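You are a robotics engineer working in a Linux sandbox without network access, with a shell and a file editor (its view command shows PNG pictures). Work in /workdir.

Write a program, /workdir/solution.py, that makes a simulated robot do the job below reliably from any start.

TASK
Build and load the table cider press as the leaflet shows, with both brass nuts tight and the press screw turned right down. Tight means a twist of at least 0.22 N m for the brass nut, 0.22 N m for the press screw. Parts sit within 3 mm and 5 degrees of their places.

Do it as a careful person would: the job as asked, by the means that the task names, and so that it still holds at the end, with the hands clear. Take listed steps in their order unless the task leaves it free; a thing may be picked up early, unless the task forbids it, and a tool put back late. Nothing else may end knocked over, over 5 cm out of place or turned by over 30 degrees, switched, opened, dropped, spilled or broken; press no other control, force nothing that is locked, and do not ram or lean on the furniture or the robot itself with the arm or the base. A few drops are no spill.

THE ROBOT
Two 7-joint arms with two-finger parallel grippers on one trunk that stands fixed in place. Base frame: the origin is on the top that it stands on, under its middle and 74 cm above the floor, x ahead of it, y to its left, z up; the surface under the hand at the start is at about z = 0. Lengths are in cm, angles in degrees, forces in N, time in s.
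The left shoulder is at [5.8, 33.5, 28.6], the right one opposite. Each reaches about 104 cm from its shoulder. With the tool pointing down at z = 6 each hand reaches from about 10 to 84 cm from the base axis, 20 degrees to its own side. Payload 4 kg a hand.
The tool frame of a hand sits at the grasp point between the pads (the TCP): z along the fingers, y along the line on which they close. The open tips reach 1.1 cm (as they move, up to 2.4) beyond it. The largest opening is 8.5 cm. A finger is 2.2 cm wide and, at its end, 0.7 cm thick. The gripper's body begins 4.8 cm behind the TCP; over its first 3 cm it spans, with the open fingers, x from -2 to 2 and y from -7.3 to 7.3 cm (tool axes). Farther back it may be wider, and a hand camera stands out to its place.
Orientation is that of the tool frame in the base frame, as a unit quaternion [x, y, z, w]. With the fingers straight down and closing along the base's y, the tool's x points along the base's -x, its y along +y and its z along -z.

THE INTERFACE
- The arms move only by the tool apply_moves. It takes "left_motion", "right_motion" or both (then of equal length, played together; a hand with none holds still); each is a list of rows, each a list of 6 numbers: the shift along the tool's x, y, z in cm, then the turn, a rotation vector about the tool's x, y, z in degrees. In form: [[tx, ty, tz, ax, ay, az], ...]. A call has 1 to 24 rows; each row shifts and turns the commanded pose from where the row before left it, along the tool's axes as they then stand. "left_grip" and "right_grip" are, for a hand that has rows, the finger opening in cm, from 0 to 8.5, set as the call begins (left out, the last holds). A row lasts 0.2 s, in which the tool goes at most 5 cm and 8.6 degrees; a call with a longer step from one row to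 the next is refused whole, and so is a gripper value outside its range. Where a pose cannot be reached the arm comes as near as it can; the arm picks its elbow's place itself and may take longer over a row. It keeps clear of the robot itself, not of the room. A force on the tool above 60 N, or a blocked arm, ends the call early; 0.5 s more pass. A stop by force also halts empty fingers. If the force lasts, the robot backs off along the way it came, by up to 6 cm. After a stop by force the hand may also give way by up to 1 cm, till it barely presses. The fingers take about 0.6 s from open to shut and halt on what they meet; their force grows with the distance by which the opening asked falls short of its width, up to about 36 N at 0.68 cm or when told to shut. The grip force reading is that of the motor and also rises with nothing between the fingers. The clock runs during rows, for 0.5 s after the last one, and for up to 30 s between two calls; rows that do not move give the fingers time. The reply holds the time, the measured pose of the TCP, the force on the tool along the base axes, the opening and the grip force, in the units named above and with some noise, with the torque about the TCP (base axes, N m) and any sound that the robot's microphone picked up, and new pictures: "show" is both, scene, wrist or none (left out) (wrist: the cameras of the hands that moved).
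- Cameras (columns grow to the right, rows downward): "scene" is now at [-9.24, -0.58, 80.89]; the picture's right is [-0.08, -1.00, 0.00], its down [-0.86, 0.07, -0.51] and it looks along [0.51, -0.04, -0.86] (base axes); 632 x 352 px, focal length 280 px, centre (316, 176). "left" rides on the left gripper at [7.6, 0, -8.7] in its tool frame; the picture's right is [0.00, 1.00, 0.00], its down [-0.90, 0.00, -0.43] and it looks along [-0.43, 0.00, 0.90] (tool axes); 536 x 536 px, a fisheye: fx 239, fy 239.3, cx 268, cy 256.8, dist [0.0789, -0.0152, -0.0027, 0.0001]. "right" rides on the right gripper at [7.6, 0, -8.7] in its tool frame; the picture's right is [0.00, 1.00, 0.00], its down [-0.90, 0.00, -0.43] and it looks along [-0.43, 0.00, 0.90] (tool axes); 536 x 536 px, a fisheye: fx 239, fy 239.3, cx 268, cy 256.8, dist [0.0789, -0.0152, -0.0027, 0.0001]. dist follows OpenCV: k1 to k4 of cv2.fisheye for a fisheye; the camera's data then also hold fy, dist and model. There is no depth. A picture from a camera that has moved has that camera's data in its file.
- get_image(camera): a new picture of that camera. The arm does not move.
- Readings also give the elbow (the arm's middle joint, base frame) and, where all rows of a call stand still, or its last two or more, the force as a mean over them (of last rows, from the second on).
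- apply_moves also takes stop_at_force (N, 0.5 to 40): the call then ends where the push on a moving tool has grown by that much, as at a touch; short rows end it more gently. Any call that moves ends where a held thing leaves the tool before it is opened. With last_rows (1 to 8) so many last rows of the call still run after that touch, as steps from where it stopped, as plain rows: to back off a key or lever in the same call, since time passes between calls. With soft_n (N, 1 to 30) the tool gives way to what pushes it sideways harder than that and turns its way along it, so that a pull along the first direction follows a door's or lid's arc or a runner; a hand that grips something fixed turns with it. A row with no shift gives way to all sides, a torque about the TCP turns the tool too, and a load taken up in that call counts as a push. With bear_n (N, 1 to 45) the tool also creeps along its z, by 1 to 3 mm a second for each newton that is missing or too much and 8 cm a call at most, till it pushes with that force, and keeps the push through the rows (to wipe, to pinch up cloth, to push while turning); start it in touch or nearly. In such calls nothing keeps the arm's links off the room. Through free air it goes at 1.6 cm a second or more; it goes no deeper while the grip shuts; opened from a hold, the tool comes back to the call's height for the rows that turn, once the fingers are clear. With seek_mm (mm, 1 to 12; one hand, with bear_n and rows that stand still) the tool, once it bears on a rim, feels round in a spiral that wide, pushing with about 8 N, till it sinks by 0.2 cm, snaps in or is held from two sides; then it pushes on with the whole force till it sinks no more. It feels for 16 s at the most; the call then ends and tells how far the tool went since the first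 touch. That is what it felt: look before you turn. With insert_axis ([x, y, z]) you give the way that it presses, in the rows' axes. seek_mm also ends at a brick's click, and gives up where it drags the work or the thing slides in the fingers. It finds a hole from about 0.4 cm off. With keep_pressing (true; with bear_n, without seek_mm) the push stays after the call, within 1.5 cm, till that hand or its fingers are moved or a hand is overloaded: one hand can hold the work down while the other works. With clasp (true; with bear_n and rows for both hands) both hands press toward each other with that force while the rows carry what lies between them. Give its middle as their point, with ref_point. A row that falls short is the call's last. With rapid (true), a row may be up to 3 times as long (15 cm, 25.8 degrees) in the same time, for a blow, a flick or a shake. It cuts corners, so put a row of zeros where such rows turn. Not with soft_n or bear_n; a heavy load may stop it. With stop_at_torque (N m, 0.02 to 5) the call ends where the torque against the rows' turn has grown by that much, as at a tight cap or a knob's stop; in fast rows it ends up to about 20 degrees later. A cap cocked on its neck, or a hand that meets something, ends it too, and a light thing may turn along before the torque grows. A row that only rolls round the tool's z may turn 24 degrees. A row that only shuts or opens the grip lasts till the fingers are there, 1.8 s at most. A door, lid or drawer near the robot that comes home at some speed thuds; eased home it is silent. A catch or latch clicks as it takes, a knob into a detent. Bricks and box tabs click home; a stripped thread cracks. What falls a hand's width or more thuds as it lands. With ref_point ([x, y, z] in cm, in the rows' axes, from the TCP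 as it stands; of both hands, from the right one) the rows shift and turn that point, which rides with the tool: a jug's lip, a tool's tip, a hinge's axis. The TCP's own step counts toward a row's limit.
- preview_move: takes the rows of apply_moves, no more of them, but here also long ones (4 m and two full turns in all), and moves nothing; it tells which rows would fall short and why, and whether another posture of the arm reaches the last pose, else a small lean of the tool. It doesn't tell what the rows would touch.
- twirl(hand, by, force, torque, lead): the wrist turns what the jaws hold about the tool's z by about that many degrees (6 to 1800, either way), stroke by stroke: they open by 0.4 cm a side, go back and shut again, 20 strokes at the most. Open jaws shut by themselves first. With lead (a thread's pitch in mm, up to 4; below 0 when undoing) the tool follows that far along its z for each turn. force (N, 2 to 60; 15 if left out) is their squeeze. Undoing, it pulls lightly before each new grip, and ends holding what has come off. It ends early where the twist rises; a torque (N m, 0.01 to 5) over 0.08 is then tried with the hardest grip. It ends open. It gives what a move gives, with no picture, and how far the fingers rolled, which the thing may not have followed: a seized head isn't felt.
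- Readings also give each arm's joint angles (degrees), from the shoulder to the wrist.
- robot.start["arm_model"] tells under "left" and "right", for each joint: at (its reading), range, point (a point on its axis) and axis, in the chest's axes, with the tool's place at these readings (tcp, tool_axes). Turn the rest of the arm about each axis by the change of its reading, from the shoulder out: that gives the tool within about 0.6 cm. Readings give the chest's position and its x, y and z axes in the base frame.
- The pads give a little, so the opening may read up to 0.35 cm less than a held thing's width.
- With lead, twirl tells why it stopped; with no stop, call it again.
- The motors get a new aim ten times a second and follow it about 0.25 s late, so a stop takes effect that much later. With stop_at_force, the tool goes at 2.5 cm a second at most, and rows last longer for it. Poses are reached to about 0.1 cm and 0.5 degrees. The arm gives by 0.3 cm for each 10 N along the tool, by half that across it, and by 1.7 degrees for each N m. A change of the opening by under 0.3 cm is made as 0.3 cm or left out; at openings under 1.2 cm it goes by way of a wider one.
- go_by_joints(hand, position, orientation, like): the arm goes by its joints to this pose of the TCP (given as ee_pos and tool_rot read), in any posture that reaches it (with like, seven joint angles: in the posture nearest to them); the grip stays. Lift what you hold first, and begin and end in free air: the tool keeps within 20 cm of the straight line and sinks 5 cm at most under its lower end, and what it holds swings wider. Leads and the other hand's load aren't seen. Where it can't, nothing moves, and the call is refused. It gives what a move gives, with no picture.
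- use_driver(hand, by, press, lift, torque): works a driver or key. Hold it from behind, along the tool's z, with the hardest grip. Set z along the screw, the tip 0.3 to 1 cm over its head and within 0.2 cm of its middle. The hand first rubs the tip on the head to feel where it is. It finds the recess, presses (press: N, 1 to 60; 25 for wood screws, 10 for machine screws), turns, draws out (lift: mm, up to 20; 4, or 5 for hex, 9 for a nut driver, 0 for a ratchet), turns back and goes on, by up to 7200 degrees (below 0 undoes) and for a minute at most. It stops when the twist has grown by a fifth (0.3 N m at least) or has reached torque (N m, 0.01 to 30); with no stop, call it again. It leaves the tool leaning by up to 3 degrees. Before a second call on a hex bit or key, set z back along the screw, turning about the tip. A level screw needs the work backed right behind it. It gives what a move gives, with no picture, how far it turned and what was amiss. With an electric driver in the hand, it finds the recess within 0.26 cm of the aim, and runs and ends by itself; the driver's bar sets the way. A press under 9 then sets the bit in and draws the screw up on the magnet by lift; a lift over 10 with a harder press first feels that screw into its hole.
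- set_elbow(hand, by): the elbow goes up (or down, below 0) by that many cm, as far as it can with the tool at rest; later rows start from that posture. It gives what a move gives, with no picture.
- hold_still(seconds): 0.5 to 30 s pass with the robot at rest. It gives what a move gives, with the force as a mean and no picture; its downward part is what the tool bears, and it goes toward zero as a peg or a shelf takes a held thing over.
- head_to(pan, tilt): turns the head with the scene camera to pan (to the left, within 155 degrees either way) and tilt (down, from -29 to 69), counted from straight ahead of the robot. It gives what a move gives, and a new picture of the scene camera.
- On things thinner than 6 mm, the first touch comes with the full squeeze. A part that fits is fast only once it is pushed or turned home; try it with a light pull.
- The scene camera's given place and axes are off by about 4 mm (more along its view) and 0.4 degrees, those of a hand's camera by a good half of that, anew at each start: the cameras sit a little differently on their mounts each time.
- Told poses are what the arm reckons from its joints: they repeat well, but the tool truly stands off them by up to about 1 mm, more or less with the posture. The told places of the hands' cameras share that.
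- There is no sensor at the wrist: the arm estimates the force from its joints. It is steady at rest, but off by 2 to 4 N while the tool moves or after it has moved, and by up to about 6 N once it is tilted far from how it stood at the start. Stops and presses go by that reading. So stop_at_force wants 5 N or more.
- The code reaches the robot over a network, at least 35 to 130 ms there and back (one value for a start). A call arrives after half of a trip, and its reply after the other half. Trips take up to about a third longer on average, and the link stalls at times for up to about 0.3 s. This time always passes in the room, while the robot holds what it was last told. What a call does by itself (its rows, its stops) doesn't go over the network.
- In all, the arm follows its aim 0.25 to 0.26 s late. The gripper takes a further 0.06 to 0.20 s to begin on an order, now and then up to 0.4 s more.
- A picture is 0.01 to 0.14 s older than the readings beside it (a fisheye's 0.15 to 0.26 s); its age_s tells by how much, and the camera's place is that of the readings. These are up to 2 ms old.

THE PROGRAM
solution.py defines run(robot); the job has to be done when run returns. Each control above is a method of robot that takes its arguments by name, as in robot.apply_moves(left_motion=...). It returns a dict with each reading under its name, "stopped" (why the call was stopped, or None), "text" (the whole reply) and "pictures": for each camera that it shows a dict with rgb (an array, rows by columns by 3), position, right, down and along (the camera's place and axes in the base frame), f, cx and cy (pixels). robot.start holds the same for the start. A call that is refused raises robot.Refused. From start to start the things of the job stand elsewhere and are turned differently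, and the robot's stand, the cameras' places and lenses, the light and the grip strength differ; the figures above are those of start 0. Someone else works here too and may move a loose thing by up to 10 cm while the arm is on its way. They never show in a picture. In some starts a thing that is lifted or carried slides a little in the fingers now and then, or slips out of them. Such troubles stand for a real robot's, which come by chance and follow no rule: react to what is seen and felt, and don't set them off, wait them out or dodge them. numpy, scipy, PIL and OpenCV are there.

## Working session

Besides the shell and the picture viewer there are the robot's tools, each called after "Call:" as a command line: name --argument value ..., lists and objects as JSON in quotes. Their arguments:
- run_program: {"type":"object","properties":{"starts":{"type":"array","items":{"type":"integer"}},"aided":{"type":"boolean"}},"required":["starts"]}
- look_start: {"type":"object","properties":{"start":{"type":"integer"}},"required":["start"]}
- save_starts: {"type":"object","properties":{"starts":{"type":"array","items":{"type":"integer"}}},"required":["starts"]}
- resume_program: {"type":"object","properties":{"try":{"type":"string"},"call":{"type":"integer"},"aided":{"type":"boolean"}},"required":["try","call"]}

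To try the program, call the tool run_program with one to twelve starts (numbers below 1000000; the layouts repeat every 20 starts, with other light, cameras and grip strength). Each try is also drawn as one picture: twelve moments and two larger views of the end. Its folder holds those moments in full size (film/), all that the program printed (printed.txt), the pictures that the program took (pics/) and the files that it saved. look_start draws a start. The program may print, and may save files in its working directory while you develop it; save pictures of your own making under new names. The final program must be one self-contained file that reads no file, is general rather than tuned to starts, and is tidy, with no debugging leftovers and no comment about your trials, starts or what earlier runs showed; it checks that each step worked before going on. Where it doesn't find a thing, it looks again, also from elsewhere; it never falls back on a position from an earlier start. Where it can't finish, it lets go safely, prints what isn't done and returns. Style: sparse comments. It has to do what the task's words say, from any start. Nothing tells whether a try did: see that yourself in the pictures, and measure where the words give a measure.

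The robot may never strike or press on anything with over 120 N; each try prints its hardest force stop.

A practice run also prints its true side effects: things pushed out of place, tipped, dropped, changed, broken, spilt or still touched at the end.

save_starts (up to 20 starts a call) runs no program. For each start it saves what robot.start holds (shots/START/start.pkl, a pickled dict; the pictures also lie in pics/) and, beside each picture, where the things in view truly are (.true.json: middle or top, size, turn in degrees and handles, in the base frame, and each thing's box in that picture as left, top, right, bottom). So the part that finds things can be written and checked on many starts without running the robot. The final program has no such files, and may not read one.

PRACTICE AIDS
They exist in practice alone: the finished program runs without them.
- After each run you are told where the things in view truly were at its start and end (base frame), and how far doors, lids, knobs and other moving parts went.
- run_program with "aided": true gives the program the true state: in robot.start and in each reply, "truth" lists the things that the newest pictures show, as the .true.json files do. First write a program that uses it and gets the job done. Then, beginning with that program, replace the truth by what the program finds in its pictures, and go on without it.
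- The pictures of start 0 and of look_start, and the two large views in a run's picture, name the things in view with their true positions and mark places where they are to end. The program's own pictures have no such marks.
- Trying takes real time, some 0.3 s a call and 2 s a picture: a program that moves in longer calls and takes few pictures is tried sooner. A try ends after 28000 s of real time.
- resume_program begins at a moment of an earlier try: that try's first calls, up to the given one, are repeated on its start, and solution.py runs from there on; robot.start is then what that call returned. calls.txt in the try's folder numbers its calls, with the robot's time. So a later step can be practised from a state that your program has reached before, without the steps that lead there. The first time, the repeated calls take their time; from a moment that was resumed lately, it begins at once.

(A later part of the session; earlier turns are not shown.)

View /workdir/v/a.png

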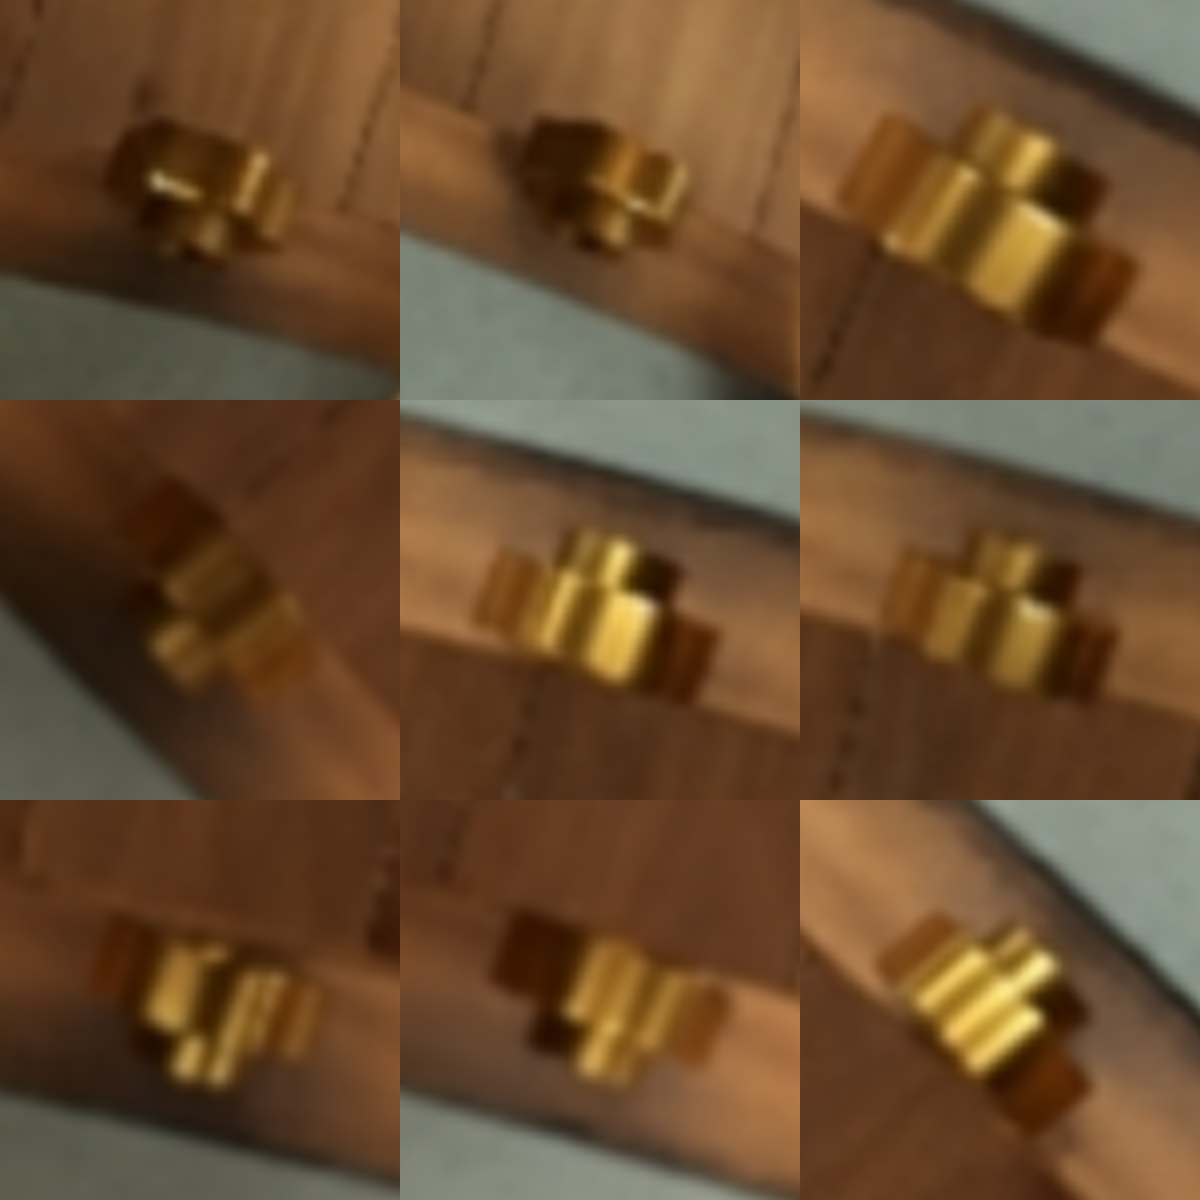

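```bash
cd /workdir; for k in 57 61 62 70; do echo == $k; grep -v "set_elbow" runs/016_start$k/log.txt | grep -B4 -A3 "PRINT" | cut -c1-250; done
```

```text
== 57
[295 538]  confirm [ 0.03  0.11 -0.01] [(' hoop', 0.89), (' hoop', 0.87)] err [-0.05 -0.03 -0.04] lean 7.1/7
[295 538]  plan right 4.34 [ 86.65 -27.93   1.96] w 1.76 tilt 24.0 31.14 to [42.8  -8.01 12.98] 
[297 542]  confirm [ 0.01  0.02 -0.01] [(' hoop', 0.9), (' hoop', 0.89)] err [-0.04 -0.01 -0.05] lean 7.2/7
[301 548]    call apply_moves {} [ 84.16 -34.4    8.42] F [0.7, 2.1, 0.9] T [-0.07, 0.06, -0.19] o 0.0 j7 -19.7 stopped in row 5 (right hand): the held thing left the tool; the comma []
[301 548] PRINT Trying again: the top hoop slipped out [(' hoop', 0.9), (' hoop', 0.89)]
[309 559] REVIEW (array([ 86.68, -27.86]), 22) missing ['screw holder'] pulp bag [ 68.5 -13.3   5.1] 0.73 ; pressing plate [ 72.2 -45.    3.1] 0.74 ; beam [54.8  3.8  2.2] 0.93 ; brass nut [28.7 23.4  2.1] 0.84 ; brass nut [33.7 19.3  2.1] 0.78 ; was
[309 559] BRING top hoop
[309 559]  plan right 4.27 [ 86.34 -27.82   1.89] w 1.76 tilt 24.0 30.2 to [42.8  -8.01 12.98] 
== 61
[81 181]  plan right 8.66 [39.41 18.79  6.2 ] w 3 tilt 0.0 0.0 to [45.23  3.55  8.6 ] 
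[83 184]  confirm [0.01 0.01 0.  ] [('stave', 0.8), ('stave', 0.73), ('stave', 0.83), ('stave', 0.82)] err [ 0.12 -0.1   0.  ] lean 0.0/0
[87 190]  picked 3.01
[88 193]    call apply_moves {} [45.15 16.89 24.19] F [-0.5, -0.7, -0.1] T [0.26, -0.18, 0.06] o 0.0 j7 31.3 stopped in row 10 (right hand): the held thing left the tool; the comm ['heard: thud']
[88 193] PRINT Trying again: the stave slipped out [('stave', 0.8), ('stave', 0.73), ('stave', 0.83), ('stave', 0.82)]
[96 204] REVIEW (array([45.12, 16.89]), 22) missing ['screw holder'] top hoop [ 89.3 -17.5   2.2] 0.74 ; pulp bag [77.  -4.7  5.2] 0.67 ; pressing plate [ 77.2 -36.1   3.2] 0.71 ; beam [62.  10.9  2.2] 0.77 ; stave [43.8 28.6  6.2] 0.55 ; stave [39.4
[96 204] BRING stave
[96 204]  plan right 8.68 [25.87 24.75  6.2 ] w 3 tilt 0.0 0.0 to [45.23  3.58  8.6 ] 
--
[188 361]  plan right 8.25 [19.42 29.15  6.2 ] w 0.92 tilt 0.0 0.0 to [43.98 -4.03  8.6 ] 
[190 364]  confirm [-0.03  0.01  0.  ] [('stave', 0.85), ('stave', 0.85)] err [ 0.09 -0.04 -0.  ] lean 0.0/0
[194 370]  picked 0.87
[195 373]    call apply_moves {} [29.65 15.26 24.62] F [0.8, 0.5, 1.0] T [0.14, -0.01, 0.07] o 0.0 j7 -95.1 stopped in row 11 (right hand): the held thing left the tool; the comm ['heard: thud']
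[195 373] PRINT Trying again: the stave slipped out [('stave', 0.85), ('stave', 0.85)]
[203 385] REVIEW (array([29.68, 15.26]), 22) missing ['screw holder'] top hoop [ 89.3 -17.5   2.2] 0.74 ; pulp bag [77.  -4.7  5.2] 0.67 ; pressing plate [ 77.2 -36.1   3.2] 0.71 ; beam [62.  10.9  2.2] 0.77 ; stave [43.8 28.6  6.2] 0.55 ; stave [39.
[203 385] BRING stave
[203 385]  plan right 8.17 [26.34 19.87  6.2 ] w 0.92 tilt 0.0 0.0 to [44.08 -4.12  8.6 ] 
--
[513 1334]  confirm [ 0.01 -0.01  0.  ] [('screw', 0.74)] 
[513 1334]  plan right 0.94 [46.34 23.    5.83] w 5.56 tilt 0.0 0.0 to [49.86 -1.2  19.63] 
[515 1336]  confirm [-0.01  0.01 -0.  ] [('screw', 0.71)] 
[519 1343]    call apply_moves {} [46.36 22.98 14.98] F [-0.8, -1.5, -0.7] T [0.36, -0.08, 0.01] o 0.0 j7 -82.5 stopped in row 5 (right hand): the held thing left the tool; the comma []
[519 1343] PRINT Trying again: the press screw slipped out [('screw', 0.71)]
[528 1359] REVIEW (array([46.39, 22.97]), 22) missing ['screw holder'] press screw [46.3 23.   5.8] 0.76 ;
[528 1359] BRING press screw
[528 1359]  plan left 0.02 [46.26 22.97  5.83] w 5.56 tilt 0.0 0.0 to [49.86 -1.2  19.63] 
== 62
[254 494]  plan right 10.2 [11.5  21.38  6.2 ] w 0.92 tilt 24.0 24.0 to [36.18 -6.79  8.6 ] 
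[256 496]  confirm [ 0.01 -0.    0.  ] [('stave', 0.81)] err [-0.1   0.18  0.  ] lean 0.0/0
[260 503]  picked 0.92
[261 506]    call apply_moves {} [17.37 -0.26 24.68] F [-1.8, 1.5, 0.7] T [-0.37, -0.28, -0.18] o 0.0 j7 -127.6 stopped in row 13 (right hand): the held thing left the tool; the comm ['heard: thud']
[261 506] PRINT Trying again: the stave slipped out [('stave', 0.81)]
[269 520] REVIEW (array([17.3 ,  0.29]), 22) missing [] top hoop [ 85.3 -25.3   1.9] 0.87 7; pulp bag [ 68.4 -13.    5.1] 0.71 ; pressing plate [ 71.4 -44.9   3.1] 0.70 ; beam [54.7  4.2  2.2] 0.94 ; brass nut [34.6 24.8  2.1] 0.78 ; brass nut [28.1 
[269 520] BRING stave
[269 520]  plan right 8.77 [16.06  1.89  6.2 ] w 0.92 tilt 0.0 0.0 to [36.18 -6.79  8.6 ] 
--
[296 571]  picked 1.76
[299 579]  sight hold [0. 0. 0.] [-0.  0. -0.] seat [ 0.05 -0.01 -0.  ] [0.84, 0.79, 0.5, 0.41, 0.2, 0.74] err [-0.2   0.28  0.02] lean 0.1/1
[302 583]  sight hold [-0.  0.  0.] [-0.  0.  0.] seat [ 0.01 -0.   -0.  ] [0.87, 0.78, 0.44, 0.41, 0.21, 0.64] err [-0.08  0.23 -0.02] lean 0.3/1
[305 587]  release at [ 0.05 -0.03 -0.03] F [-0.5, 0.7, 1.2]
[312 597] PRINT Trying again: the top hoop is not in its place [(' hoop', 0.88), (' hoop', 0.81), (' hoop', 0.81)]
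[312 597] BRING top hoop
[312 597]  plan right 3.3 [43.1  -7.96 12.97] w 1.76 tilt 0.22 0.21 to [42.84 -7.84 12.98] 
[314 605]  confirm [-0.02  0.01  0.02] [(' hoop', 0.81), (' hoop', 0.83)] err [ 0.07  0.15 -0.01] lean 0.6/0
== 70
[409 788]  confirm [-0.03  0.04  0.  ] [('s nut', 0.8), ('screw', 0.66)] 
[409 788]  plan left 2.2 [41.24 33.43  2.07] w 2.93 tilt 12.0 12.0 to [57.74 -8.69 20.77] 
[411 791]  confirm [ 0.04 -0.01 -0.  ] [('s nut', 0.82), ('screw', 0.66)] 
[415 798]    call apply_moves {} [41.45 33.7   8.44] F [-1.2, -0.5, 0.7] T [0.0, -0.18, 0.13] o 0.0 j7 -30.1 stopped in row 5 (left hand): the held thing left the tool; the comman []
[415 798] PRINT Trying again: the brass nut slipped out [('s nut', 0.82), ('screw', 0.66)]
[423 810] REVIEW (array([41.26, 33.45]), 22) missing [] press screw [42.6 21.9  2.8] 0.63 73; brass nut [41.  32.4  2.1] 0.82 ;
[423 810] BRING brass nut
[423 810]  plan left 2.25 [41.05 32.43  2.07] w 2.93 tilt 12.0 12.0 to [57.74 -8.69 20.77] 
```

```bash
cd /workdir; grep -v "set_elbow" runs/016_start59/log.txt | grep -B5 -A2 "PRINT" | cut -c1-290
```

```text
[156 325]    call apply_moves {'stop_at_force': 6.5} [48.66  5.26 16.11] F [-0.3, -1.1, 0.5] T [0.06, -0.13, -0.09] o 0.88 j7 -41.1 stopped in row 5 (left hand): the force on the tool changed by as much []
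[157 328]  release at [-0.   -0.01 -0.05] F [0.3, -1.0, 1.1]
[160 331]  seated [ 0.05 -0.03 -0.  ] [('stave', 0.73)] err [ 0.03 -0.05 -0.  ] lean 0.4/0
[160 331] BRING stave
[160 331]  plan right 9.32 [22.81 24.3   6.2 ] w 0.92 tilt 0.0 0.0 to [55.74  1.91  8.6 ] 
[163 340] PRINT Trying again: a press screw has moved [('stave', 0.84), ('stave', 0.85), ('stave', 0.83), ('stave', 0.67), ('screw', 0.06)]
[171 352] REVIEW (array([35.98, 21.3 ]), 22) missing ['press screw'] top hoop [ 91.6 -24.4   2.2] 0.82 ; pulp bag [75.4 -6.1  5.1] 0.68 ; pressing plate [ 72.6 -35.6   3.1] 0.70 ; beam [55.2 20.6  2.3] 0.71 0; stave [17.2 19.1  6.2] 0.65 ; stave [19.1 29.2  6.2] 0.68 ; stave [22.6 24.4  6.
[171 352] BRING stave
--
[214 432]  confirm [ 0.05 -0.1  -0.  ] [('stave', 0.82), ('stave', 0.67)] err [-0.09 -0.05 -0.  ] lean 0.0/0
[214 432]  plan right 8.35 [17.31 19.05  6.2 ] w 0.92 tilt 0.0 0.0 to [56.39 -1.93  8.6 ] 
[216 435]  confirm [-0.03  0.08 -0.  ] [('stave', 0.8), ('stave', 0.67)] err [-0.11  0.03 -0.  ] lean 0.0/0
[220 442]  picked 0.88
[221 445]    call apply_moves {} [37.37 17.78 27.59] F [0.2, -0.5, 1.1] T [-0.05, -0.07, -0.06] o 0.0 j7 41.9 stopped in row 13 (right hand): the held thing left the tool; the comm ['heard: thud']
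[221 445] PRINT Trying again: the stave slipped out [('stave', 0.8), ('stave', 0.67)]
[229 456] REVIEW (array([37.35, 17.79]), 22) missing ['press screw'] top hoop [ 91.6 -24.4   2.2] 0.82 ; pulp bag [75.4 -6.1  5.1] 0.68 ; pressing plate [ 72.6 -35.6   3.1] 0.70 ; beam [55.3 20.6  2.2] 0.71 0; stave [27.  31.1  6.2] 0.62 ; stave [13.3  7.3  0.4] 0.64 ; brass nut [40.1 29.1
[229 456] BRING stave
--
[294 575]    call apply_moves {'stop_at_force': 6.5} [40.61  0.16 15.67] F [0.3, -1.5, -0.3] T [0.1, -0.14, 0.12] o 2.99 j7 28.4 stopped in row 4 (right hand): the force on the tool changed by as muc []
[295 576]    call apply_moves {'stop_at_force': 6.5} [40.58  0.15 15.66] F [0.8, -1.2, 0.3] T [0.15, -0.02, 0.13] o 2.99 j7 27.7 stopped in row 4 (right hand): the force on the tool changed by as muc []
[296 593]    call apply_moves {'bear_n': 8, 'seek_mm': 5} [41.   -0.22 15.51] F [2.1, 2.3, 7.8] T [0.36, -0.19, 0.16] o 2.99 j7 25.6  ['the right tool went since the first touch: [0.4, -0.38, -0.13]']
[297 595]    call apply_moves {'stop_at_force': 6.5} [41.01 -0.23 15.51] F [0.1, -1.5, 0.6] T [0.03, -0.01, 0.11] o 2.99 j7 25.8 stopped in row 3 (right hand): the force on the tool changed by as muc []
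[299 596]  sight hold [0.55 5.91 0.31] [0.35 0.04 0.38] seat [-0.03 -0.03 -0.  ] [0.18, 0.37, 0.47, 0.52, 0.49, 0.45, 0.43, 0.12, 0.32, 0.38, 0.43, 0.41, 0.1, 0.21, 0.34, 0.27, 0.27, 0.15, 0.15, 0.14, 0.08, 0.79, 0.79, 0.77] err [-0.21  0.12 -0.13] lean 174.7/4
[299 596] PRINT Trying again: the stave has shifted in the fingers [('stave', 0.15), ('stave', 0.14), ('stave', 0.08), ('stave', 0.79), ('stave', 0.79), (' ring', 0.77)]
[303 607]  sight hold [0. 0. 0.] [ 0. -0. -0.] seat [0. 0. 0.] [0.79, 0.67, 0.61, 0.47, 0.15] err [0.06 0.12 0.15] lean 89.8/89
[306 610]  sight hold [-0.  0.  0.] [-0.  0.  0.] seat [0. 0. 0.] [0.75, 0.65, 0.52, 0.48, 0.14] err [-0.03  0.16  0.12] lean 90.3/88
--
[335 653]    call apply_moves {'stop_at_force': 6.5} [40.69  0.1  15.85] F [-1.1, 0.5, -0.4] T [0.09, -0.31, 0.05] o 2.99 j7 31.9 stopped in row 6 (right hand): the force on the tool changed by as muc []
[336 654]    call apply_moves {'stop_at_force': 6.5} [40.68  0.07 15.86] F [0.1, -0.1, 0.0] T [0.13, -0.42, 0.01] o 2.99 j7 32.1 stopped in row 3 (right hand): the force on the tool changed by as muc []
[337 672]    call apply_moves {'bear_n': 8, 'seek_mm': 5} [40.86  0.6  15.61] F [-1.8, -2.8, 5.8] T [-0.15, -0.33, 0.19] o 2.99 j7 32.5  ['the right tool went since the first touch: [0.19, 0.53, -0.22]']
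[338 673]    call apply_moves {'stop_at_force': 6.5} [40.96  0.54 15.61] F [-0.5, -2.3, -0.5] T [-0.01, -0.36, 0.23] o 2.99 j7 31.9 stopped in row 3 (right hand): the force on the tool changed by as muc []
[340 675]  sight hold [-0.93  5.91 -0.83] [-0.39  0.05 -0.23] seat [-0.05 -0.02 -0.  ] [0.46, 0.43, 0.41, 0.42, 0.13, 0.4, 0.4, 0.39, 0.17, 0.43, 0.42, 0.38, 0.33, 0.42, 0.31, 0.16, 0.13, 0.19, 0.12, 0.15, 0.15, 0.79, 0.84, 0.8] err [-0.25  0.08 -0.14] lean 173.8/4
[340 675] PRINT Trying again: the stave has shifted in the fingers [('stave', 0.12), ('stave', 0.15), ('stave', 0.15), ('stave', 0.79), ('stave', 0.84), (' ring', 0.8)]
[343 684]  sight hold [-0. -0.  0.] [0. 0. 0.] seat [0. 0. 0.] [0.79, 0.59, 0.47, 0.13, 0.11] err [0.01 0.13 0.07] lean 90.9/87
[346 687]  sight hold [-0. -0.  0.] [ 0. -0.  0.] seat [0. 0. 0.] [0.75, 0.66, 0.58, 0.45, 0.12] err [0.03 0.17 0.03] lean 90.9/87
--
[354 697]  confirm [ 0.04 -0.31  0.  ] [('stave', 0.7)] err [ 0.04 -0.15 -0.04] lean 91.5/90
[354 697]  plan right 6.09 [ 63.94 -21.15   1.66] w 3 tilt 36.0 52.52 to [42.87 -0.21  8.6 ] 
[356 700]  confirm [ 0.01 -0.01  0.  ] [('stave', 0.7)] err [ 0.05 -0.16 -0.04] lean 91.5/90
[360 707]  picked 2.99
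[361 709]    call apply_moves {} [ 64.82 -25.89  25.28] F [-1.8, 0.1, 1.8] T [-0.09, -0.23, -0.42] o 0.0 j7 108.3 stopped in row 7 (right hand): the held thing left the tool; the comma ['heard: thud']
[361 709] PRINT Trying again: the stave slipped out [('stave', 0.7)]
[370 725] REVIEW (array([ 63.91, -21.21]), 22) missing ['press screw'] top hoop [ 91.6 -24.4   2.2] 0.82 ; pulp bag [75.4 -6.1  5.2] 0.68 ; pressing plate [ 72.6 -35.6   3.1] 0.70 ; beam [55.3 20.6  2.2] 0.71 0; brass nut [40.1 29.1  2.1] 0.81 ; brass nut [40.2 37.4  2.1] 0.67 ; washer [27
[370 725] BRING stave
[370 725]  plan right 7.22 [ 66.12 -27.04   2.21] w 3 tilt 36.0 48.49 to [ 63.98 -20.82   6.2 ] SPOT
[372 737] PRINT Trying again: the stave is not where it was []
[380 752] REVIEW (array([ 66.12, -27.04]), 22) missing ['press screw'] top hoop [ 91.6 -24.4   2.2] 0.82 ; pulp bag [75.4 -6.   5.1] 0.68 ; pressing plate [ 72.6 -35.6   3.1] 0.70 ; beam [55.3 20.6  2.2] 0.71 0; brass nut [40.1 29.1  2.1] 0.81 ; brass nut [40.2 37.4  2.1] 0.67 ; washer [27
[380 752] BRING stave
[380 752]  plan right 10.45 [ 66.19 -27.16   2.31] w 3 tilt 36.0 49.23 to [ 63.98 -20.82   6.2 ] SPOT
[382 764] PRINT Trying again: the stave is not where it was []
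[390 780] REVIEW (array([ 66.19, -27.16]), 22) missing ['stave', 'press screw'] top hoop [ 91.6 -24.4   2.2] 0.82 ; pulp bag [75.4 -6.   5.1] 0.68 ; pressing plate [ 72.6 -35.6   3.1] 0.70 ; beam [55.3 20.6  2.2] 0.71 0; brass nut [40.1 29.1  2.1] 0.81 ; brass nut [40.2 37.4  2.1] 0.67 ; w
[390 780] BRING stave
[390 780]  plan right 19.4 [ 66.19 -27.17   2.28] w 3 tilt 36.0 48.97 to [ 63.98 -20.82   6.2 ] SPOT
[392 794] PRINT Trying again: the stave is not where it was []
[400 810] REVIEW (array([ 66.19, -27.17]), 22) missing ['stave', 'press screw'] top hoop [ 91.6 -24.4   2.2] 0.82 ; pulp bag [75.4 -6.   5.1] 0.68 ; pressing plate [ 72.6 -35.6   3.1] 0.70 ; beam [55.3 20.6  2.2] 0.71 0; brass nut [40.1 29.1  2.1] 0.81 ; brass nut [40.2 37.4  2.1] 0.67 ; w
[400 810] BRING stave
[400 810]  plan right 22.5 [ 66.2  -27.16   2.28] w 3 tilt 36.0 49.62 to [ 63.98 -20.82   6.2 ] SPOT
[402 826] PRINT Trying again: the stave is not where it was []
[410 841] REVIEW (array([ 66.2 , -27.16]), 22) missing ['stave', 'press screw'] top hoop [ 91.6 -24.4   2.2] 0.82 ; pulp bag [75.4 -6.   5.1] 0.68 ; pressing plate [ 72.6 -35.6   3.1] 0.70 ; beam [55.3 20.6  2.2] 0.71 0; brass nut [40.1 29.1  2.1] 0.81 ; brass nut [40.2 37.4  2.1] 0.67 ; w
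[410 841] BRING stave
--
[466 959]  confirm [ 0.03 -0.    0.01] [('stave', 0.73), ('stave', 0.94)] err [ 0.02 -0.01 -0.07] lean 94.6/82
[470 966]  picked 3.04
[472 972]  sight hold [-0. -0. -0.] [-0.  0. -0.] seat [0. 0. 0.] [0.64, 0.72, 0.2, 0.18, 0.21, 0.69, 0.27, 0.19, 0.19, 0.68, 0.51, 0.36, 0.13, 0.56, 0.36, 0.32, 0.31, 0.26, 0.2, 0.11, 0.11] err [-0.01  0.03 -0.04] lean 179.9/3
[475 976]  sight hold [-0. -0. -0.] [-0.  0. -0.] seat [0. 0. 0.] [0.67, 0.74, 0.31, 0.57, 0.18, 0.6, 0.2, 0.53, 0.48, 0.62, 0.51, 0.33, 0.12, 0.49, 0.34, 0.26, 0.34, 0.4, 0.16, 0.13, 0.12] err [-0.02  0.08 -0.01] lean 179.9/3
[478 979]  release at [ 0.07  0.03 -0.01] F [2.4, -2.0, 2.8]
[485 990] PRINT Trying again: the stave is not in its place [('stave', 0.09), ('stave', 0.07), ('stave', 0.13), ('stave', 0.07)]
[495 1008] REVIEW (array([ 63.98, -20.82]), 22) missing ['press screw'] top hoop [ 91.6 -24.4   2.2] 0.82 ; pulp bag [75.4 -6.   5.1] 0.68 ; pressing plate [ 72.6 -35.6   3.1] 0.70 ; beam [55.3 20.6  2.2] 0.71 0; brass nut [40.1 29.1  2.1] 0.81 ; brass nut [40.2 37.4  2.1] 0.67 ; washer [2
[495 1008] BRING stave
--
[663 1314] BRING brass nut
[663 1314]  plan left 1.05 [40.21 37.39  2.07] w 2.93 tilt 0.0 0.0 to [42.07  6.59 20.77] 
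[666 1320]  confirm [ 0.32 -0.15 -0.  ] [('s nut', 0.86)] 
[666 1320]  plan left 1.03 [40.53 37.24  2.07] w 2.93 tilt 0.0 0.0 to [42.07  6.59 20.77] 
[668 1322]  confirm [-0.    0.03 -0.  ] [('s nut', 0.88)] 
[672 1329] PRINT Trying again: the jaws miss the brass nut [('s nut', 0.88)]
[680 1341] REVIEW (array([40.53, 37.27]), 22) missing ['press screw'] brass nut [40.4 28.9  2.1] 0.81 ; press screw [35.8 23.6  4. ] 0.45 ; brass nut [31.7 34.   2.1] 0.85 ;
[680 1341] BRING brass nut
```

```bash
cd /workdir; grep -v "set_elbow" runs/016_start59/log.txt | awk -F'[][ ]' '($2>=268 && $2<=360)||($2>=410 && $2<=530)' | grep -v REVIEW | cut -c1-250
```

```text
[268 528]  seated [ 0.02  0.06 -0.01] [('stave', 0.68)] err [-0.1   0.04 -0.06] lean 89.9/90
[268 528]  plan right 6.64 [ 64.   -20.76   1.64] w 3 tilt 36.0 54.06 to [43.21 -0.2   8.6 ] 
[271 536]  confirm [-0.12  0.04  0.  ] [('stave', 0.73)] err [-0.22  0.08 -0.06] lean 89.9/90
[271 536]  plan right 6.41 [ 63.88 -20.72   1.64] w 3 tilt 36.0 54.06 to [43.21 -0.2   8.6 ] 
[274 541]  confirm [ 0.01 -0.01  0.  ] [('stave', 0.7)] err [-0.21  0.07 -0.06] lean 89.9/90
[278 548]  picked 2.99
[282 558]  sight hold [0. 0. 0.] [-0.  0.  0.] seat [-0.21  0.04 -0.  ] [0.72, 0.63, 0.24, 0.42, 0.38, 0.53, 0.49, 0.27, 0.43, 0.57, 0.51, 0.42, 0.39, 0.58, 0.41, 0.43, 0.19, 0.44, 0.4, 0.4, 0.38, 0.82] err [-0.21  0.1  -0.01] lean 179.9/0
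[285 564]  sight hold [0. 0. 0.] [ 0. -0.  0.] seat [-0.06  0.05 -0.  ] [0.79, 0.69, 0.61, 0.6, 0.6, 0.63, 0.46, 0.58, 0.49, 0.62, 0.44, 0.39, 0.32, 0.53, 0.36, 0.44, 0.22, 0.51, 0.37, 0.43, 0.39, 0.83] err [-0.17  0.08  0.05] lean 179.7/0
[288 568]    call apply_moves {'stop_at_force': 6.5} [40.57  0.12 15.67] F [-0.9, -1.3, -0.4] T [0.03, -0.26, 0.13] o 2.99 j7 28.0 stopped in row 4 (right hand): the force on the tool changed by as muc []
[289 569]    call apply_moves {'stop_at_force': 6.5} [40.59  0.13 15.66] F [-1.0, -1.5, -0.9] T [0.05, -0.31, 0.17] o 2.99 j7 27.7 stopped in row 3 (right hand): the force on the tool changed by as muc []
[291 571]  sight hold [-0.  0. -0.] [-0.  0.  0.] seat [-0.   -0.03 -0.  ] [0.6, 0.6, 0.48, 0.31, 0.61, 0.71, 0.53, 0.36, 0.25, 0.51, 0.4, 0.42, 0.43, 0.47, 0.43, 0.41, 0.13, 0.46, 0.43, 0.41, 0.42, 0.84, 0.84, 0.74] err [-0.06  0.08  0.01] lean 179.
[294 575]    call apply_moves {'stop_at_force': 6.5} [40.61  0.16 15.67] F [0.3, -1.5, -0.3] T [0.1, -0.14, 0.12] o 2.99 j7 28.4 stopped in row 4 (right hand): the force on the tool changed by as muc []
[295 576]    call apply_moves {'stop_at_force': 6.5} [40.58  0.15 15.66] F [0.8, -1.2, 0.3] T [0.15, -0.02, 0.13] o 2.99 j7 27.7 stopped in row 4 (right hand): the force on the tool changed by as muc []
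[296 593]    call apply_moves {'bear_n': 8, 'seek_mm': 5} [41.   -0.22 15.51] F [2.1, 2.3, 7.8] T [0.36, -0.19, 0.16] o 2.99 j7 25.6  ['the right tool went since the first touch: [0.4, -0.38, -0.13]']
[297 595]    call apply_moves {'stop_at_force': 6.5} [41.01 -0.23 15.51] F [0.1, -1.5, 0.6] T [0.03, -0.01, 0.11] o 2.99 j7 25.8 stopped in row 3 (right hand): the force on the tool changed by as muc []
[299 596]  sight hold [0.55 5.91 0.31] [0.35 0.04 0.38] seat [-0.03 -0.03 -0.  ] [0.18, 0.37, 0.47, 0.52, 0.49, 0.45, 0.43, 0.12, 0.32, 0.38, 0.43, 0.41, 0.1, 0.21, 0.34, 0.27, 0.27, 0.15, 0.15, 0.14, 0.08, 0.79, 0.79, 0.77] err [-0.21  0.12 -0.13] l
[299 596] PRINT Trying again: the stave has shifted in the fingers [('stave', 0.15), ('stave', 0.14), ('stave', 0.08), ('stave', 0.79), ('stave', 0.79), (' ring', 0.77)]
[303 607]  sight hold [0. 0. 0.] [ 0. -0. -0.] seat [0. 0. 0.] [0.79, 0.67, 0.61, 0.47, 0.15] err [0.06 0.12 0.15] lean 89.8/89
[306 610]  sight hold [-0.  0.  0.] [-0.  0.  0.] seat [0. 0. 0.] [0.75, 0.65, 0.52, 0.48, 0.14] err [-0.03  0.16  0.12] lean 90.3/88
[309 613]  release at [-0.04 -0.01 -0.01] F [-2.8, -0.5, 3.5]
[312 617]  seated [-0.03 -0.01 -0.09] [('stave', 0.67)] err [-0.05  0.17 -0.14] lean 90.8/90
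[312 617] BRING stave
[312 617]  plan right 5.8 [ 63.95 -20.83   1.56] w 3 tilt 36.0 53.21 to [42.9  -0.17  8.6 ] 
[314 620]  confirm [ 0.03 -0.27  0.  ] [('stave', 0.73)] err [-0.02 -0.1  -0.14] lean 90.8/90
[314 620]  plan right 5.85 [ 63.98 -21.1    1.56] w 3 tilt 36.0 53.21 to [42.9  -0.17  8.6 ] 
[316 622]  confirm [-0.   -0.02  0.  ] [('stave', 0.71)] err [-0.02 -0.12 -0.14] lean 90.8/90
[320 629]  picked 2.99
[323 637]  sight hold [-0.  0. -0.] [0.44 0.   0.33] seat [ 0.06 -0.05 -0.  ] [0.42, 0.59, 0.67, 0.44, 0.31, 0.58, 0.63, 0.41, 0.32, 0.51, 0.41, 0.17, 0.44, 0.32, 0.42, 0.41, 0.42, 0.32, 0.34, 0.31, 0.3, 0.83] err [-0.    0.02 -0.36] lean 179.7/1
[326 642]  sight hold [-0. -0.  0.] [ 0.  0. -0.] seat [-0.03  0.   -0.  ] [0.53, 0.6, 0.63, 0.56, 0.6, 0.58, 0.44, 0.44, 0.42, 0.4, 0.36, 0.41, 0.45, 0.43, 0.43, 0.42, 0.21, 0.42, 0.2, 0.17, 0.16, 0.86] err [-0.06 -0.02 -0.39] lean 179.8/1
[329 646]    call apply_moves {'stop_at_force': 6.5} [40.6   0.09 15.86] F [0.1, -0.1, 0.2] T [0.22, -0.08, -0.04] o 2.99 j7 31.9 stopped in row 6 (right hand): the force on the tool changed by as muc []
[330 648]    call apply_moves {'stop_at_force': 6.5} [40.65  0.05 15.85] F [-0.1, -0.8, 0.1] T [0.11, -0.09, 0.0] o 2.99 j7 31.9 stopped in row 3 (right hand): the force on the tool changed by as muc []
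[332 650]  sight hold [ 0. -0.  0.] [-0.  0.  0.] seat [-0.    0.03 -0.  ] [0.61, 0.58, 0.43, 0.63, 0.42, 0.43, 0.43, 0.46, 0.28, 0.44, 0.51, 0.47, 0.45, 0.45, 0.14, 0.13, 0.15, 0.18, 0.19, 0.17, 0.16, 0.88, 0.88, 0.82] err [ 0.12  0.05 -0.31] lean 1
[335 653]    call apply_moves {'stop_at_force': 6.5} [40.69  0.1  15.85] F [-1.1, 0.5, -0.4] T [0.09, -0.31, 0.05] o 2.99 j7 31.9 stopped in row 6 (right hand): the force on the tool changed by as muc []
[336 654]    call apply_moves {'stop_at_force': 6.5} [40.68  0.07 15.86] F [0.1, -0.1, 0.0] T [0.13, -0.42, 0.01] o 2.99 j7 32.1 stopped in row 3 (right hand): the force on the tool changed by as muc []
[337 672]    call apply_moves {'bear_n': 8, 'seek_mm': 5} [40.86  0.6  15.61] F [-1.8, -2.8, 5.8] T [-0.15, -0.33, 0.19] o 2.99 j7 32.5  ['the right tool went since the first touch: [0.19, 0.53, -0.22]']
[338 673]    call apply_moves {'stop_at_force': 6.5} [40.96  0.54 15.61] F [-0.5, -2.3, -0.5] T [-0.01, -0.36, 0.23] o 2.99 j7 31.9 stopped in row 3 (right hand): the force on the tool changed by as muc []
[340 675]  sight hold [-0.93  5.91 -0.83] [-0.39  0.05 -0.23] seat [-0.05 -0.02 -0.  ] [0.46, 0.43, 0.41, 0.42, 0.13, 0.4, 0.4, 0.39, 0.17, 0.43, 0.42, 0.38, 0.33, 0.42, 0.31, 0.16, 0.13, 0.19, 0.12, 0.15, 0.15, 0.79, 0.84, 0.8] err [-0.25  0.08 -0.1
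[340 675] PRINT Trying again: the stave has shifted in the fingers [('stave', 0.12), ('stave', 0.15), ('stave', 0.15), ('stave', 0.79), ('stave', 0.84), (' ring', 0.8)]
[343 684]  sight hold [-0. -0.  0.] [0. 0. 0.] seat [0. 0. 0.] [0.79, 0.59, 0.47, 0.13, 0.11] err [0.01 0.13 0.07] lean 90.9/87
[346 687]  sight hold [-0. -0.  0.] [ 0. -0.  0.] seat [0. 0. 0.] [0.75, 0.66, 0.58, 0.45, 0.12] err [0.03 0.17 0.03] lean 90.9/87
[349 690]  release at [-0.01 -0.05 -0.05] F [-1.4, 0.9, 3.0]
[352 694]  seated [-0.09 -0.02 -0.06] [('stave', 0.65)] err [-0.01  0.16 -0.04] lean 91.5/90
[352 694] BRING stave
[352 694]  plan right 6.05 [ 63.89 -20.84   1.66] w 3 tilt 36.0 52.52 to [42.87 -0.21  8.6 ] 
[354 697]  confirm [ 0.04 -0.31  0.  ] [('stave', 0.7)] err [ 0.04 -0.15 -0.04] lean 91.5/90
[354 697]  plan right 6.09 [ 63.94 -21.15   1.66] w 3 tilt 36.0 52.52 to [42.87 -0.21  8.6 ] 
[356 700]  confirm [ 0.01 -0.01  0.  ] [('stave', 0.7)] err [ 0.05 -0.16 -0.04] lean 91.5/90
[360 707]  picked 2.99
[410 841] BRING stave
[410 841]  plan right 22.94 [34.2  11.36  1.65] w 3 tilt 12.0 12.0 to [ 66.09 -14.45   1.65] SPOT
[413 858]  confirm [-0.05  0.06  0.  ] [('stave', 0.82)] err [-0.15  0.11 -0.05] lean 90.0/90
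[413 858]  plan right 23.15 [34.15 11.41  1.65] w 3 tilt 12.0 12.0 to [ 66.09 -14.45   1.65] SPOT
[415 863]  confirm [ 0.03  0.01 -0.  ] [('stave', 0.87)] err [-0.12  0.12 -0.05] lean 90.0/90
[419 870]  picked 2.99
[422 878]  sight hold [-0.  0. -0.] [0. 0. 0.] seat [0. 0. 0.] [0.69, 0.63, 0.4, 0.38, 0.36] err [-0.06  0.11  0.  ] lean 89.6/90
[425 881]  sight hold [-0.  0. -0.] [-0. -0.  0.] seat [0. 0. 0.] [0.69, 0.49, 0.34, 0.4, 0.35] err [-0.02  0.09 -0.04] lean 90.2/90
[428 884]  release at [ 0.18  0.06 -0.03] F [0.9, -1.6, 4.5]
[431 888]  seated [ 0.1  -0.04 -0.04] [('stave', 0.34)] err [-0.11  0.01 -0.09] lean 89.7/90
[431 888]  plan right 6.78 [ 66.19 -14.49   1.61] w 3 tilt 36.0 54.34 to [42.74 -0.29  8.6 ] 
[434 894]  confirm [-0.03 -0.1   0.  ] [('stave', 0.86), ('p bag', 0.76)] err [-0.14 -0.09 -0.09] lean 89.7/90
[434 894]  plan right 6.63 [ 66.16 -14.59   1.61] w 3 tilt 36.0 54.34 to [42.74 -0.29  8.6 ] 
[436 897]  confirm [-0.02 -0.03  0.  ] [('stave', 0.74), ('p bag', 0.69)] err [-0.16 -0.12 -0.09] lean 89.7/90
[440 903]  picked 2.99
[443 912]  sight hold [-0.  0.  0.] [0.24 0.   0.18] seat [ 0.19  0.02 -0.  ] [0.17, 0.55, 0.42, 0.12, 0.18, 0.48, 0.36, 0.16, 0.13, 0.39, 0.18, 0.38, 0.33, 0.32, 0.38, 0.08, 0.07, 0.33, 0.45, 0.38, 0.31, 0.85] err [-0.07  0.08 -0.09] lean 179.8/0
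[446 918]  sight hold [-0. -0.  0.] [-0.  0.  0.] seat [-0.13  0.05 -0.  ] [0.7, 0.54, 0.29, 0.49, 0.51, 0.51, 0.21, 0.34, 0.35, 0.46, 0.41, 0.41, 0.17, 0.38, 0.37, 0.4, 0.34, 0.38, 0.44, 0.12, 0.05, 0.72] err [-0.08  0.03 -0.06] lean 179.7/1
[449 921]    call apply_moves {'stop_at_force': 6.5} [40.37  0.08 11.77] F [1.1, -0.6, 0.6] T [0.12, 0.06, 0.14] o 2.99 j7 21.6 stopped in row 5 (right hand): the force on the tool changed by as muc []
[450 923]    call apply_moves {'stop_at_force': 6.5} [40.38  0.05 11.77] F [1.4, -0.8, 0.3] T [0.11, -0.05, 0.19] o 2.99 j7 21.6 stopped in row 4 (right hand): the force on the tool changed by as muc []
[452 924]  sight hold [ 0.  0. -0.] [-0.  0.  0.] seat [ 0.02  0.02 -0.  ] [0.54, 0.46, 0.52, 0.49, 0.51, 0.46, 0.44, 0.39, 0.13, 0.44, 0.41, 0.43, 0.37, 0.42, 0.41, 0.44, 0.34, 0.44, 0.48, 0.47, 0.08, 0.75, 0.76, 0.8] err [-0.04  0.07 -0.05] lean 17
[455 928]    call apply_moves {'stop_at_force': 6.5} [40.33  0.13 11.75] F [0.0, -1.4, 1.8] T [0.23, -0.05, 0.21] o 2.99 j7 21.8 stopped in row 4 (right hand): the force on the tool changed by as muc []
[456 929]    call apply_moves {'stop_at_force': 6.5} [40.34  0.14 11.75] F [-0.1, -1.5, 2.1] T [0.29, -0.02, 0.2] o 2.99 j7 21.8 stopped in row 3 (right hand): the force on the tool changed by as muc []
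[457 943]    call apply_moves {'bear_n': 8, 'seek_mm': 5} [40.65 -0.01  9.45] F [-0.2, -1.1, 1.2] T [0.15, -0.15, 0.18] o 2.99 j7 16.9 stopped in row 4 (right hand): it sank and bears again, or is held fro ['the right tool went since the first touch:
[458 944]  release at [ 0.27 -0.13 -0.09] F [-0.6, -1.4, 2.5]
[461 947]  seated [ 0.15 -0.02  0.  ] [('stave', 0.5)] err [-0.34  0.19  0.  ] lean 179.4/0
[461 947] BRING stave
[461 947]  plan right 25.2 [ 66.2  -27.16   2.32] w 3 tilt 36.0 49.48 to [ 63.98 -20.82   6.2 ] SPOT
[463 954]  confirm [-0.01 -0.04  0.  ] [('stave', 0.66), ('stave', 0.96)] err [-0.   -0.   -0.08] lean 94.6/82
[463 954]  plan right 18.93 [ 66.2  -27.2    2.32] w 3 tilt 36.0 49.42 to [ 63.98 -20.82   6.2 ] SPOT
[466 959]  confirm [ 0.03 -0.    0.01] [('stave', 0.73), ('stave', 0.94)] err [ 0.02 -0.01 -0.07] lean 94.6/82
[470 966]  picked 3.04
[472 972]  sight hold [-0. -0. -0.] [-0.  0. -0.] seat [0. 0. 0.] [0.64, 0.72, 0.2, 0.18, 0.21, 0.69, 0.27, 0.19, 0.19, 0.68, 0.51, 0.36, 0.13, 0.56, 0.36, 0.32, 0.31, 0.26, 0.2, 0.11, 0.11] err [-0.01  0.03 -0.04] lean 179.9/3
[475 976]  sight hold [-0. -0. -0.] [-0.  0. -0.] seat [0. 0. 0.] [0.67, 0.74, 0.31, 0.57, 0.18, 0.6, 0.2, 0.53, 0.48, 0.62, 0.51, 0.33, 0.12, 0.49, 0.34, 0.26, 0.34, 0.4, 0.16, 0.13, 0.12] err [-0.02  0.08 -0.01] lean 179.9/3
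[478 979]  release at [ 0.07  0.03 -0.01] F [2.4, -2.0, 2.8]
[485 990] PRINT Trying again: the stave is not in its place [('stave', 0.09), ('stave', 0.07), ('stave', 0.13), ('stave', 0.07)]
[495 1008] BRING stave
[495 1008]  plan right 7.35 [ 64.29 -15.51   1.65] w 3 tilt 36.0 54.0 to [ 63.98 -20.82   6.2 ] SPOT
[497 1018]  confirm [ 0.01 -0.04 -0.  ] [('stave', 0.88)] err [-0.1   0.05 -0.05] lean 90.0/90
[497 1018]  plan right 7.29 [ 64.3  -15.55   1.65] w 3 tilt 36.0 54.0 to [ 63.98 -20.82   6.2 ] SPOT
[499 1021]  confirm [ 0.01 -0.09  0.  ] [('stave', 0.69)] err [-0.08 -0.04 -0.05] lean 90.0/90
[503 1028]  picked 2.99
[506 1035]  sight hold [ 0. -0.  0.] [-0.24  0.    0.18] seat [0. 0. 0.] [0.31, 0.92, 0.57, 0.36, 0.4, 0.86, 0.45, 0.32, 0.24, 0.28, 0.26, 0.2, 0.04, 0.3, 0.06, 0.1, 0.12, 0.34, 0.07, 0.09, 0.03] err [-0.04  0.11 -0.21] lean 179.7/180
[509 1038]  sight hold [ 0. -0.  0.] [ 0. -0.  0.] seat [0. 0. 0.] [0.9, 0.56, 0.34, 0.31, 0.29, 0.5, 0.34, 0.25, 0.32, 0.52, 0.2, 0.13, 0.1, 0.29, 0.21, 0.05, 0.08, 0.26, 0.05, 0.11, 0.05] err [ 0.02  0.09 -0.19] lean 179.7/180
[512 1041]  release at [-0.06 -0.03 -0.18] F [1.9, -2.5, -0.2]
[515 1045]  seated [-0.17  0.09 -0.  ] [('stave', 0.92)] err [-0.1   0.27 -0.  ] lean 179.8/180
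[515 1045]  plan right 8.63 [ 63.8  -20.73   6.2 ] w 0.92 tilt 0.1 0.17 to [50.76 -7.33  8.6 ] 
[517 1050]  confirm [ 0.03 -0.15  0.  ] [('stave', 0.87)] err [-0.07  0.13 -0.  ] lean 179.8/180
[517 1050]  plan right 8.36 [ 63.83 -20.87   6.2 ] w 0.92 tilt 0.1 0.17 to [50.76 -7.33  8.6 ] 
[519 1053]  confirm [-0.   -0.02  0.  ] [('stave', 0.81)] err [-0.07  0.11 -0.  ] lean 179.8/180
[523 1060]  picked 0.88
[525 1065]  sight hold [-0. -0.  0.] [0. 0. 0.] seat [ 0.18 -0.26 -0.  ] [0.65, 0.62, 0.47, 0.39, 0.36, 0.54] err [-0.07  0.01  0.02] lean 179.8/180
[528 1071]  sight hold [ 0. -0. -0.] [0. 0. 0.] seat [ 0.01 -0.04  0.  ] [0.55, 0.36, 0.29, 0.22, 0.29, 0.54] err [-0.15  0.1  -0.01] lean 179.6/179
```

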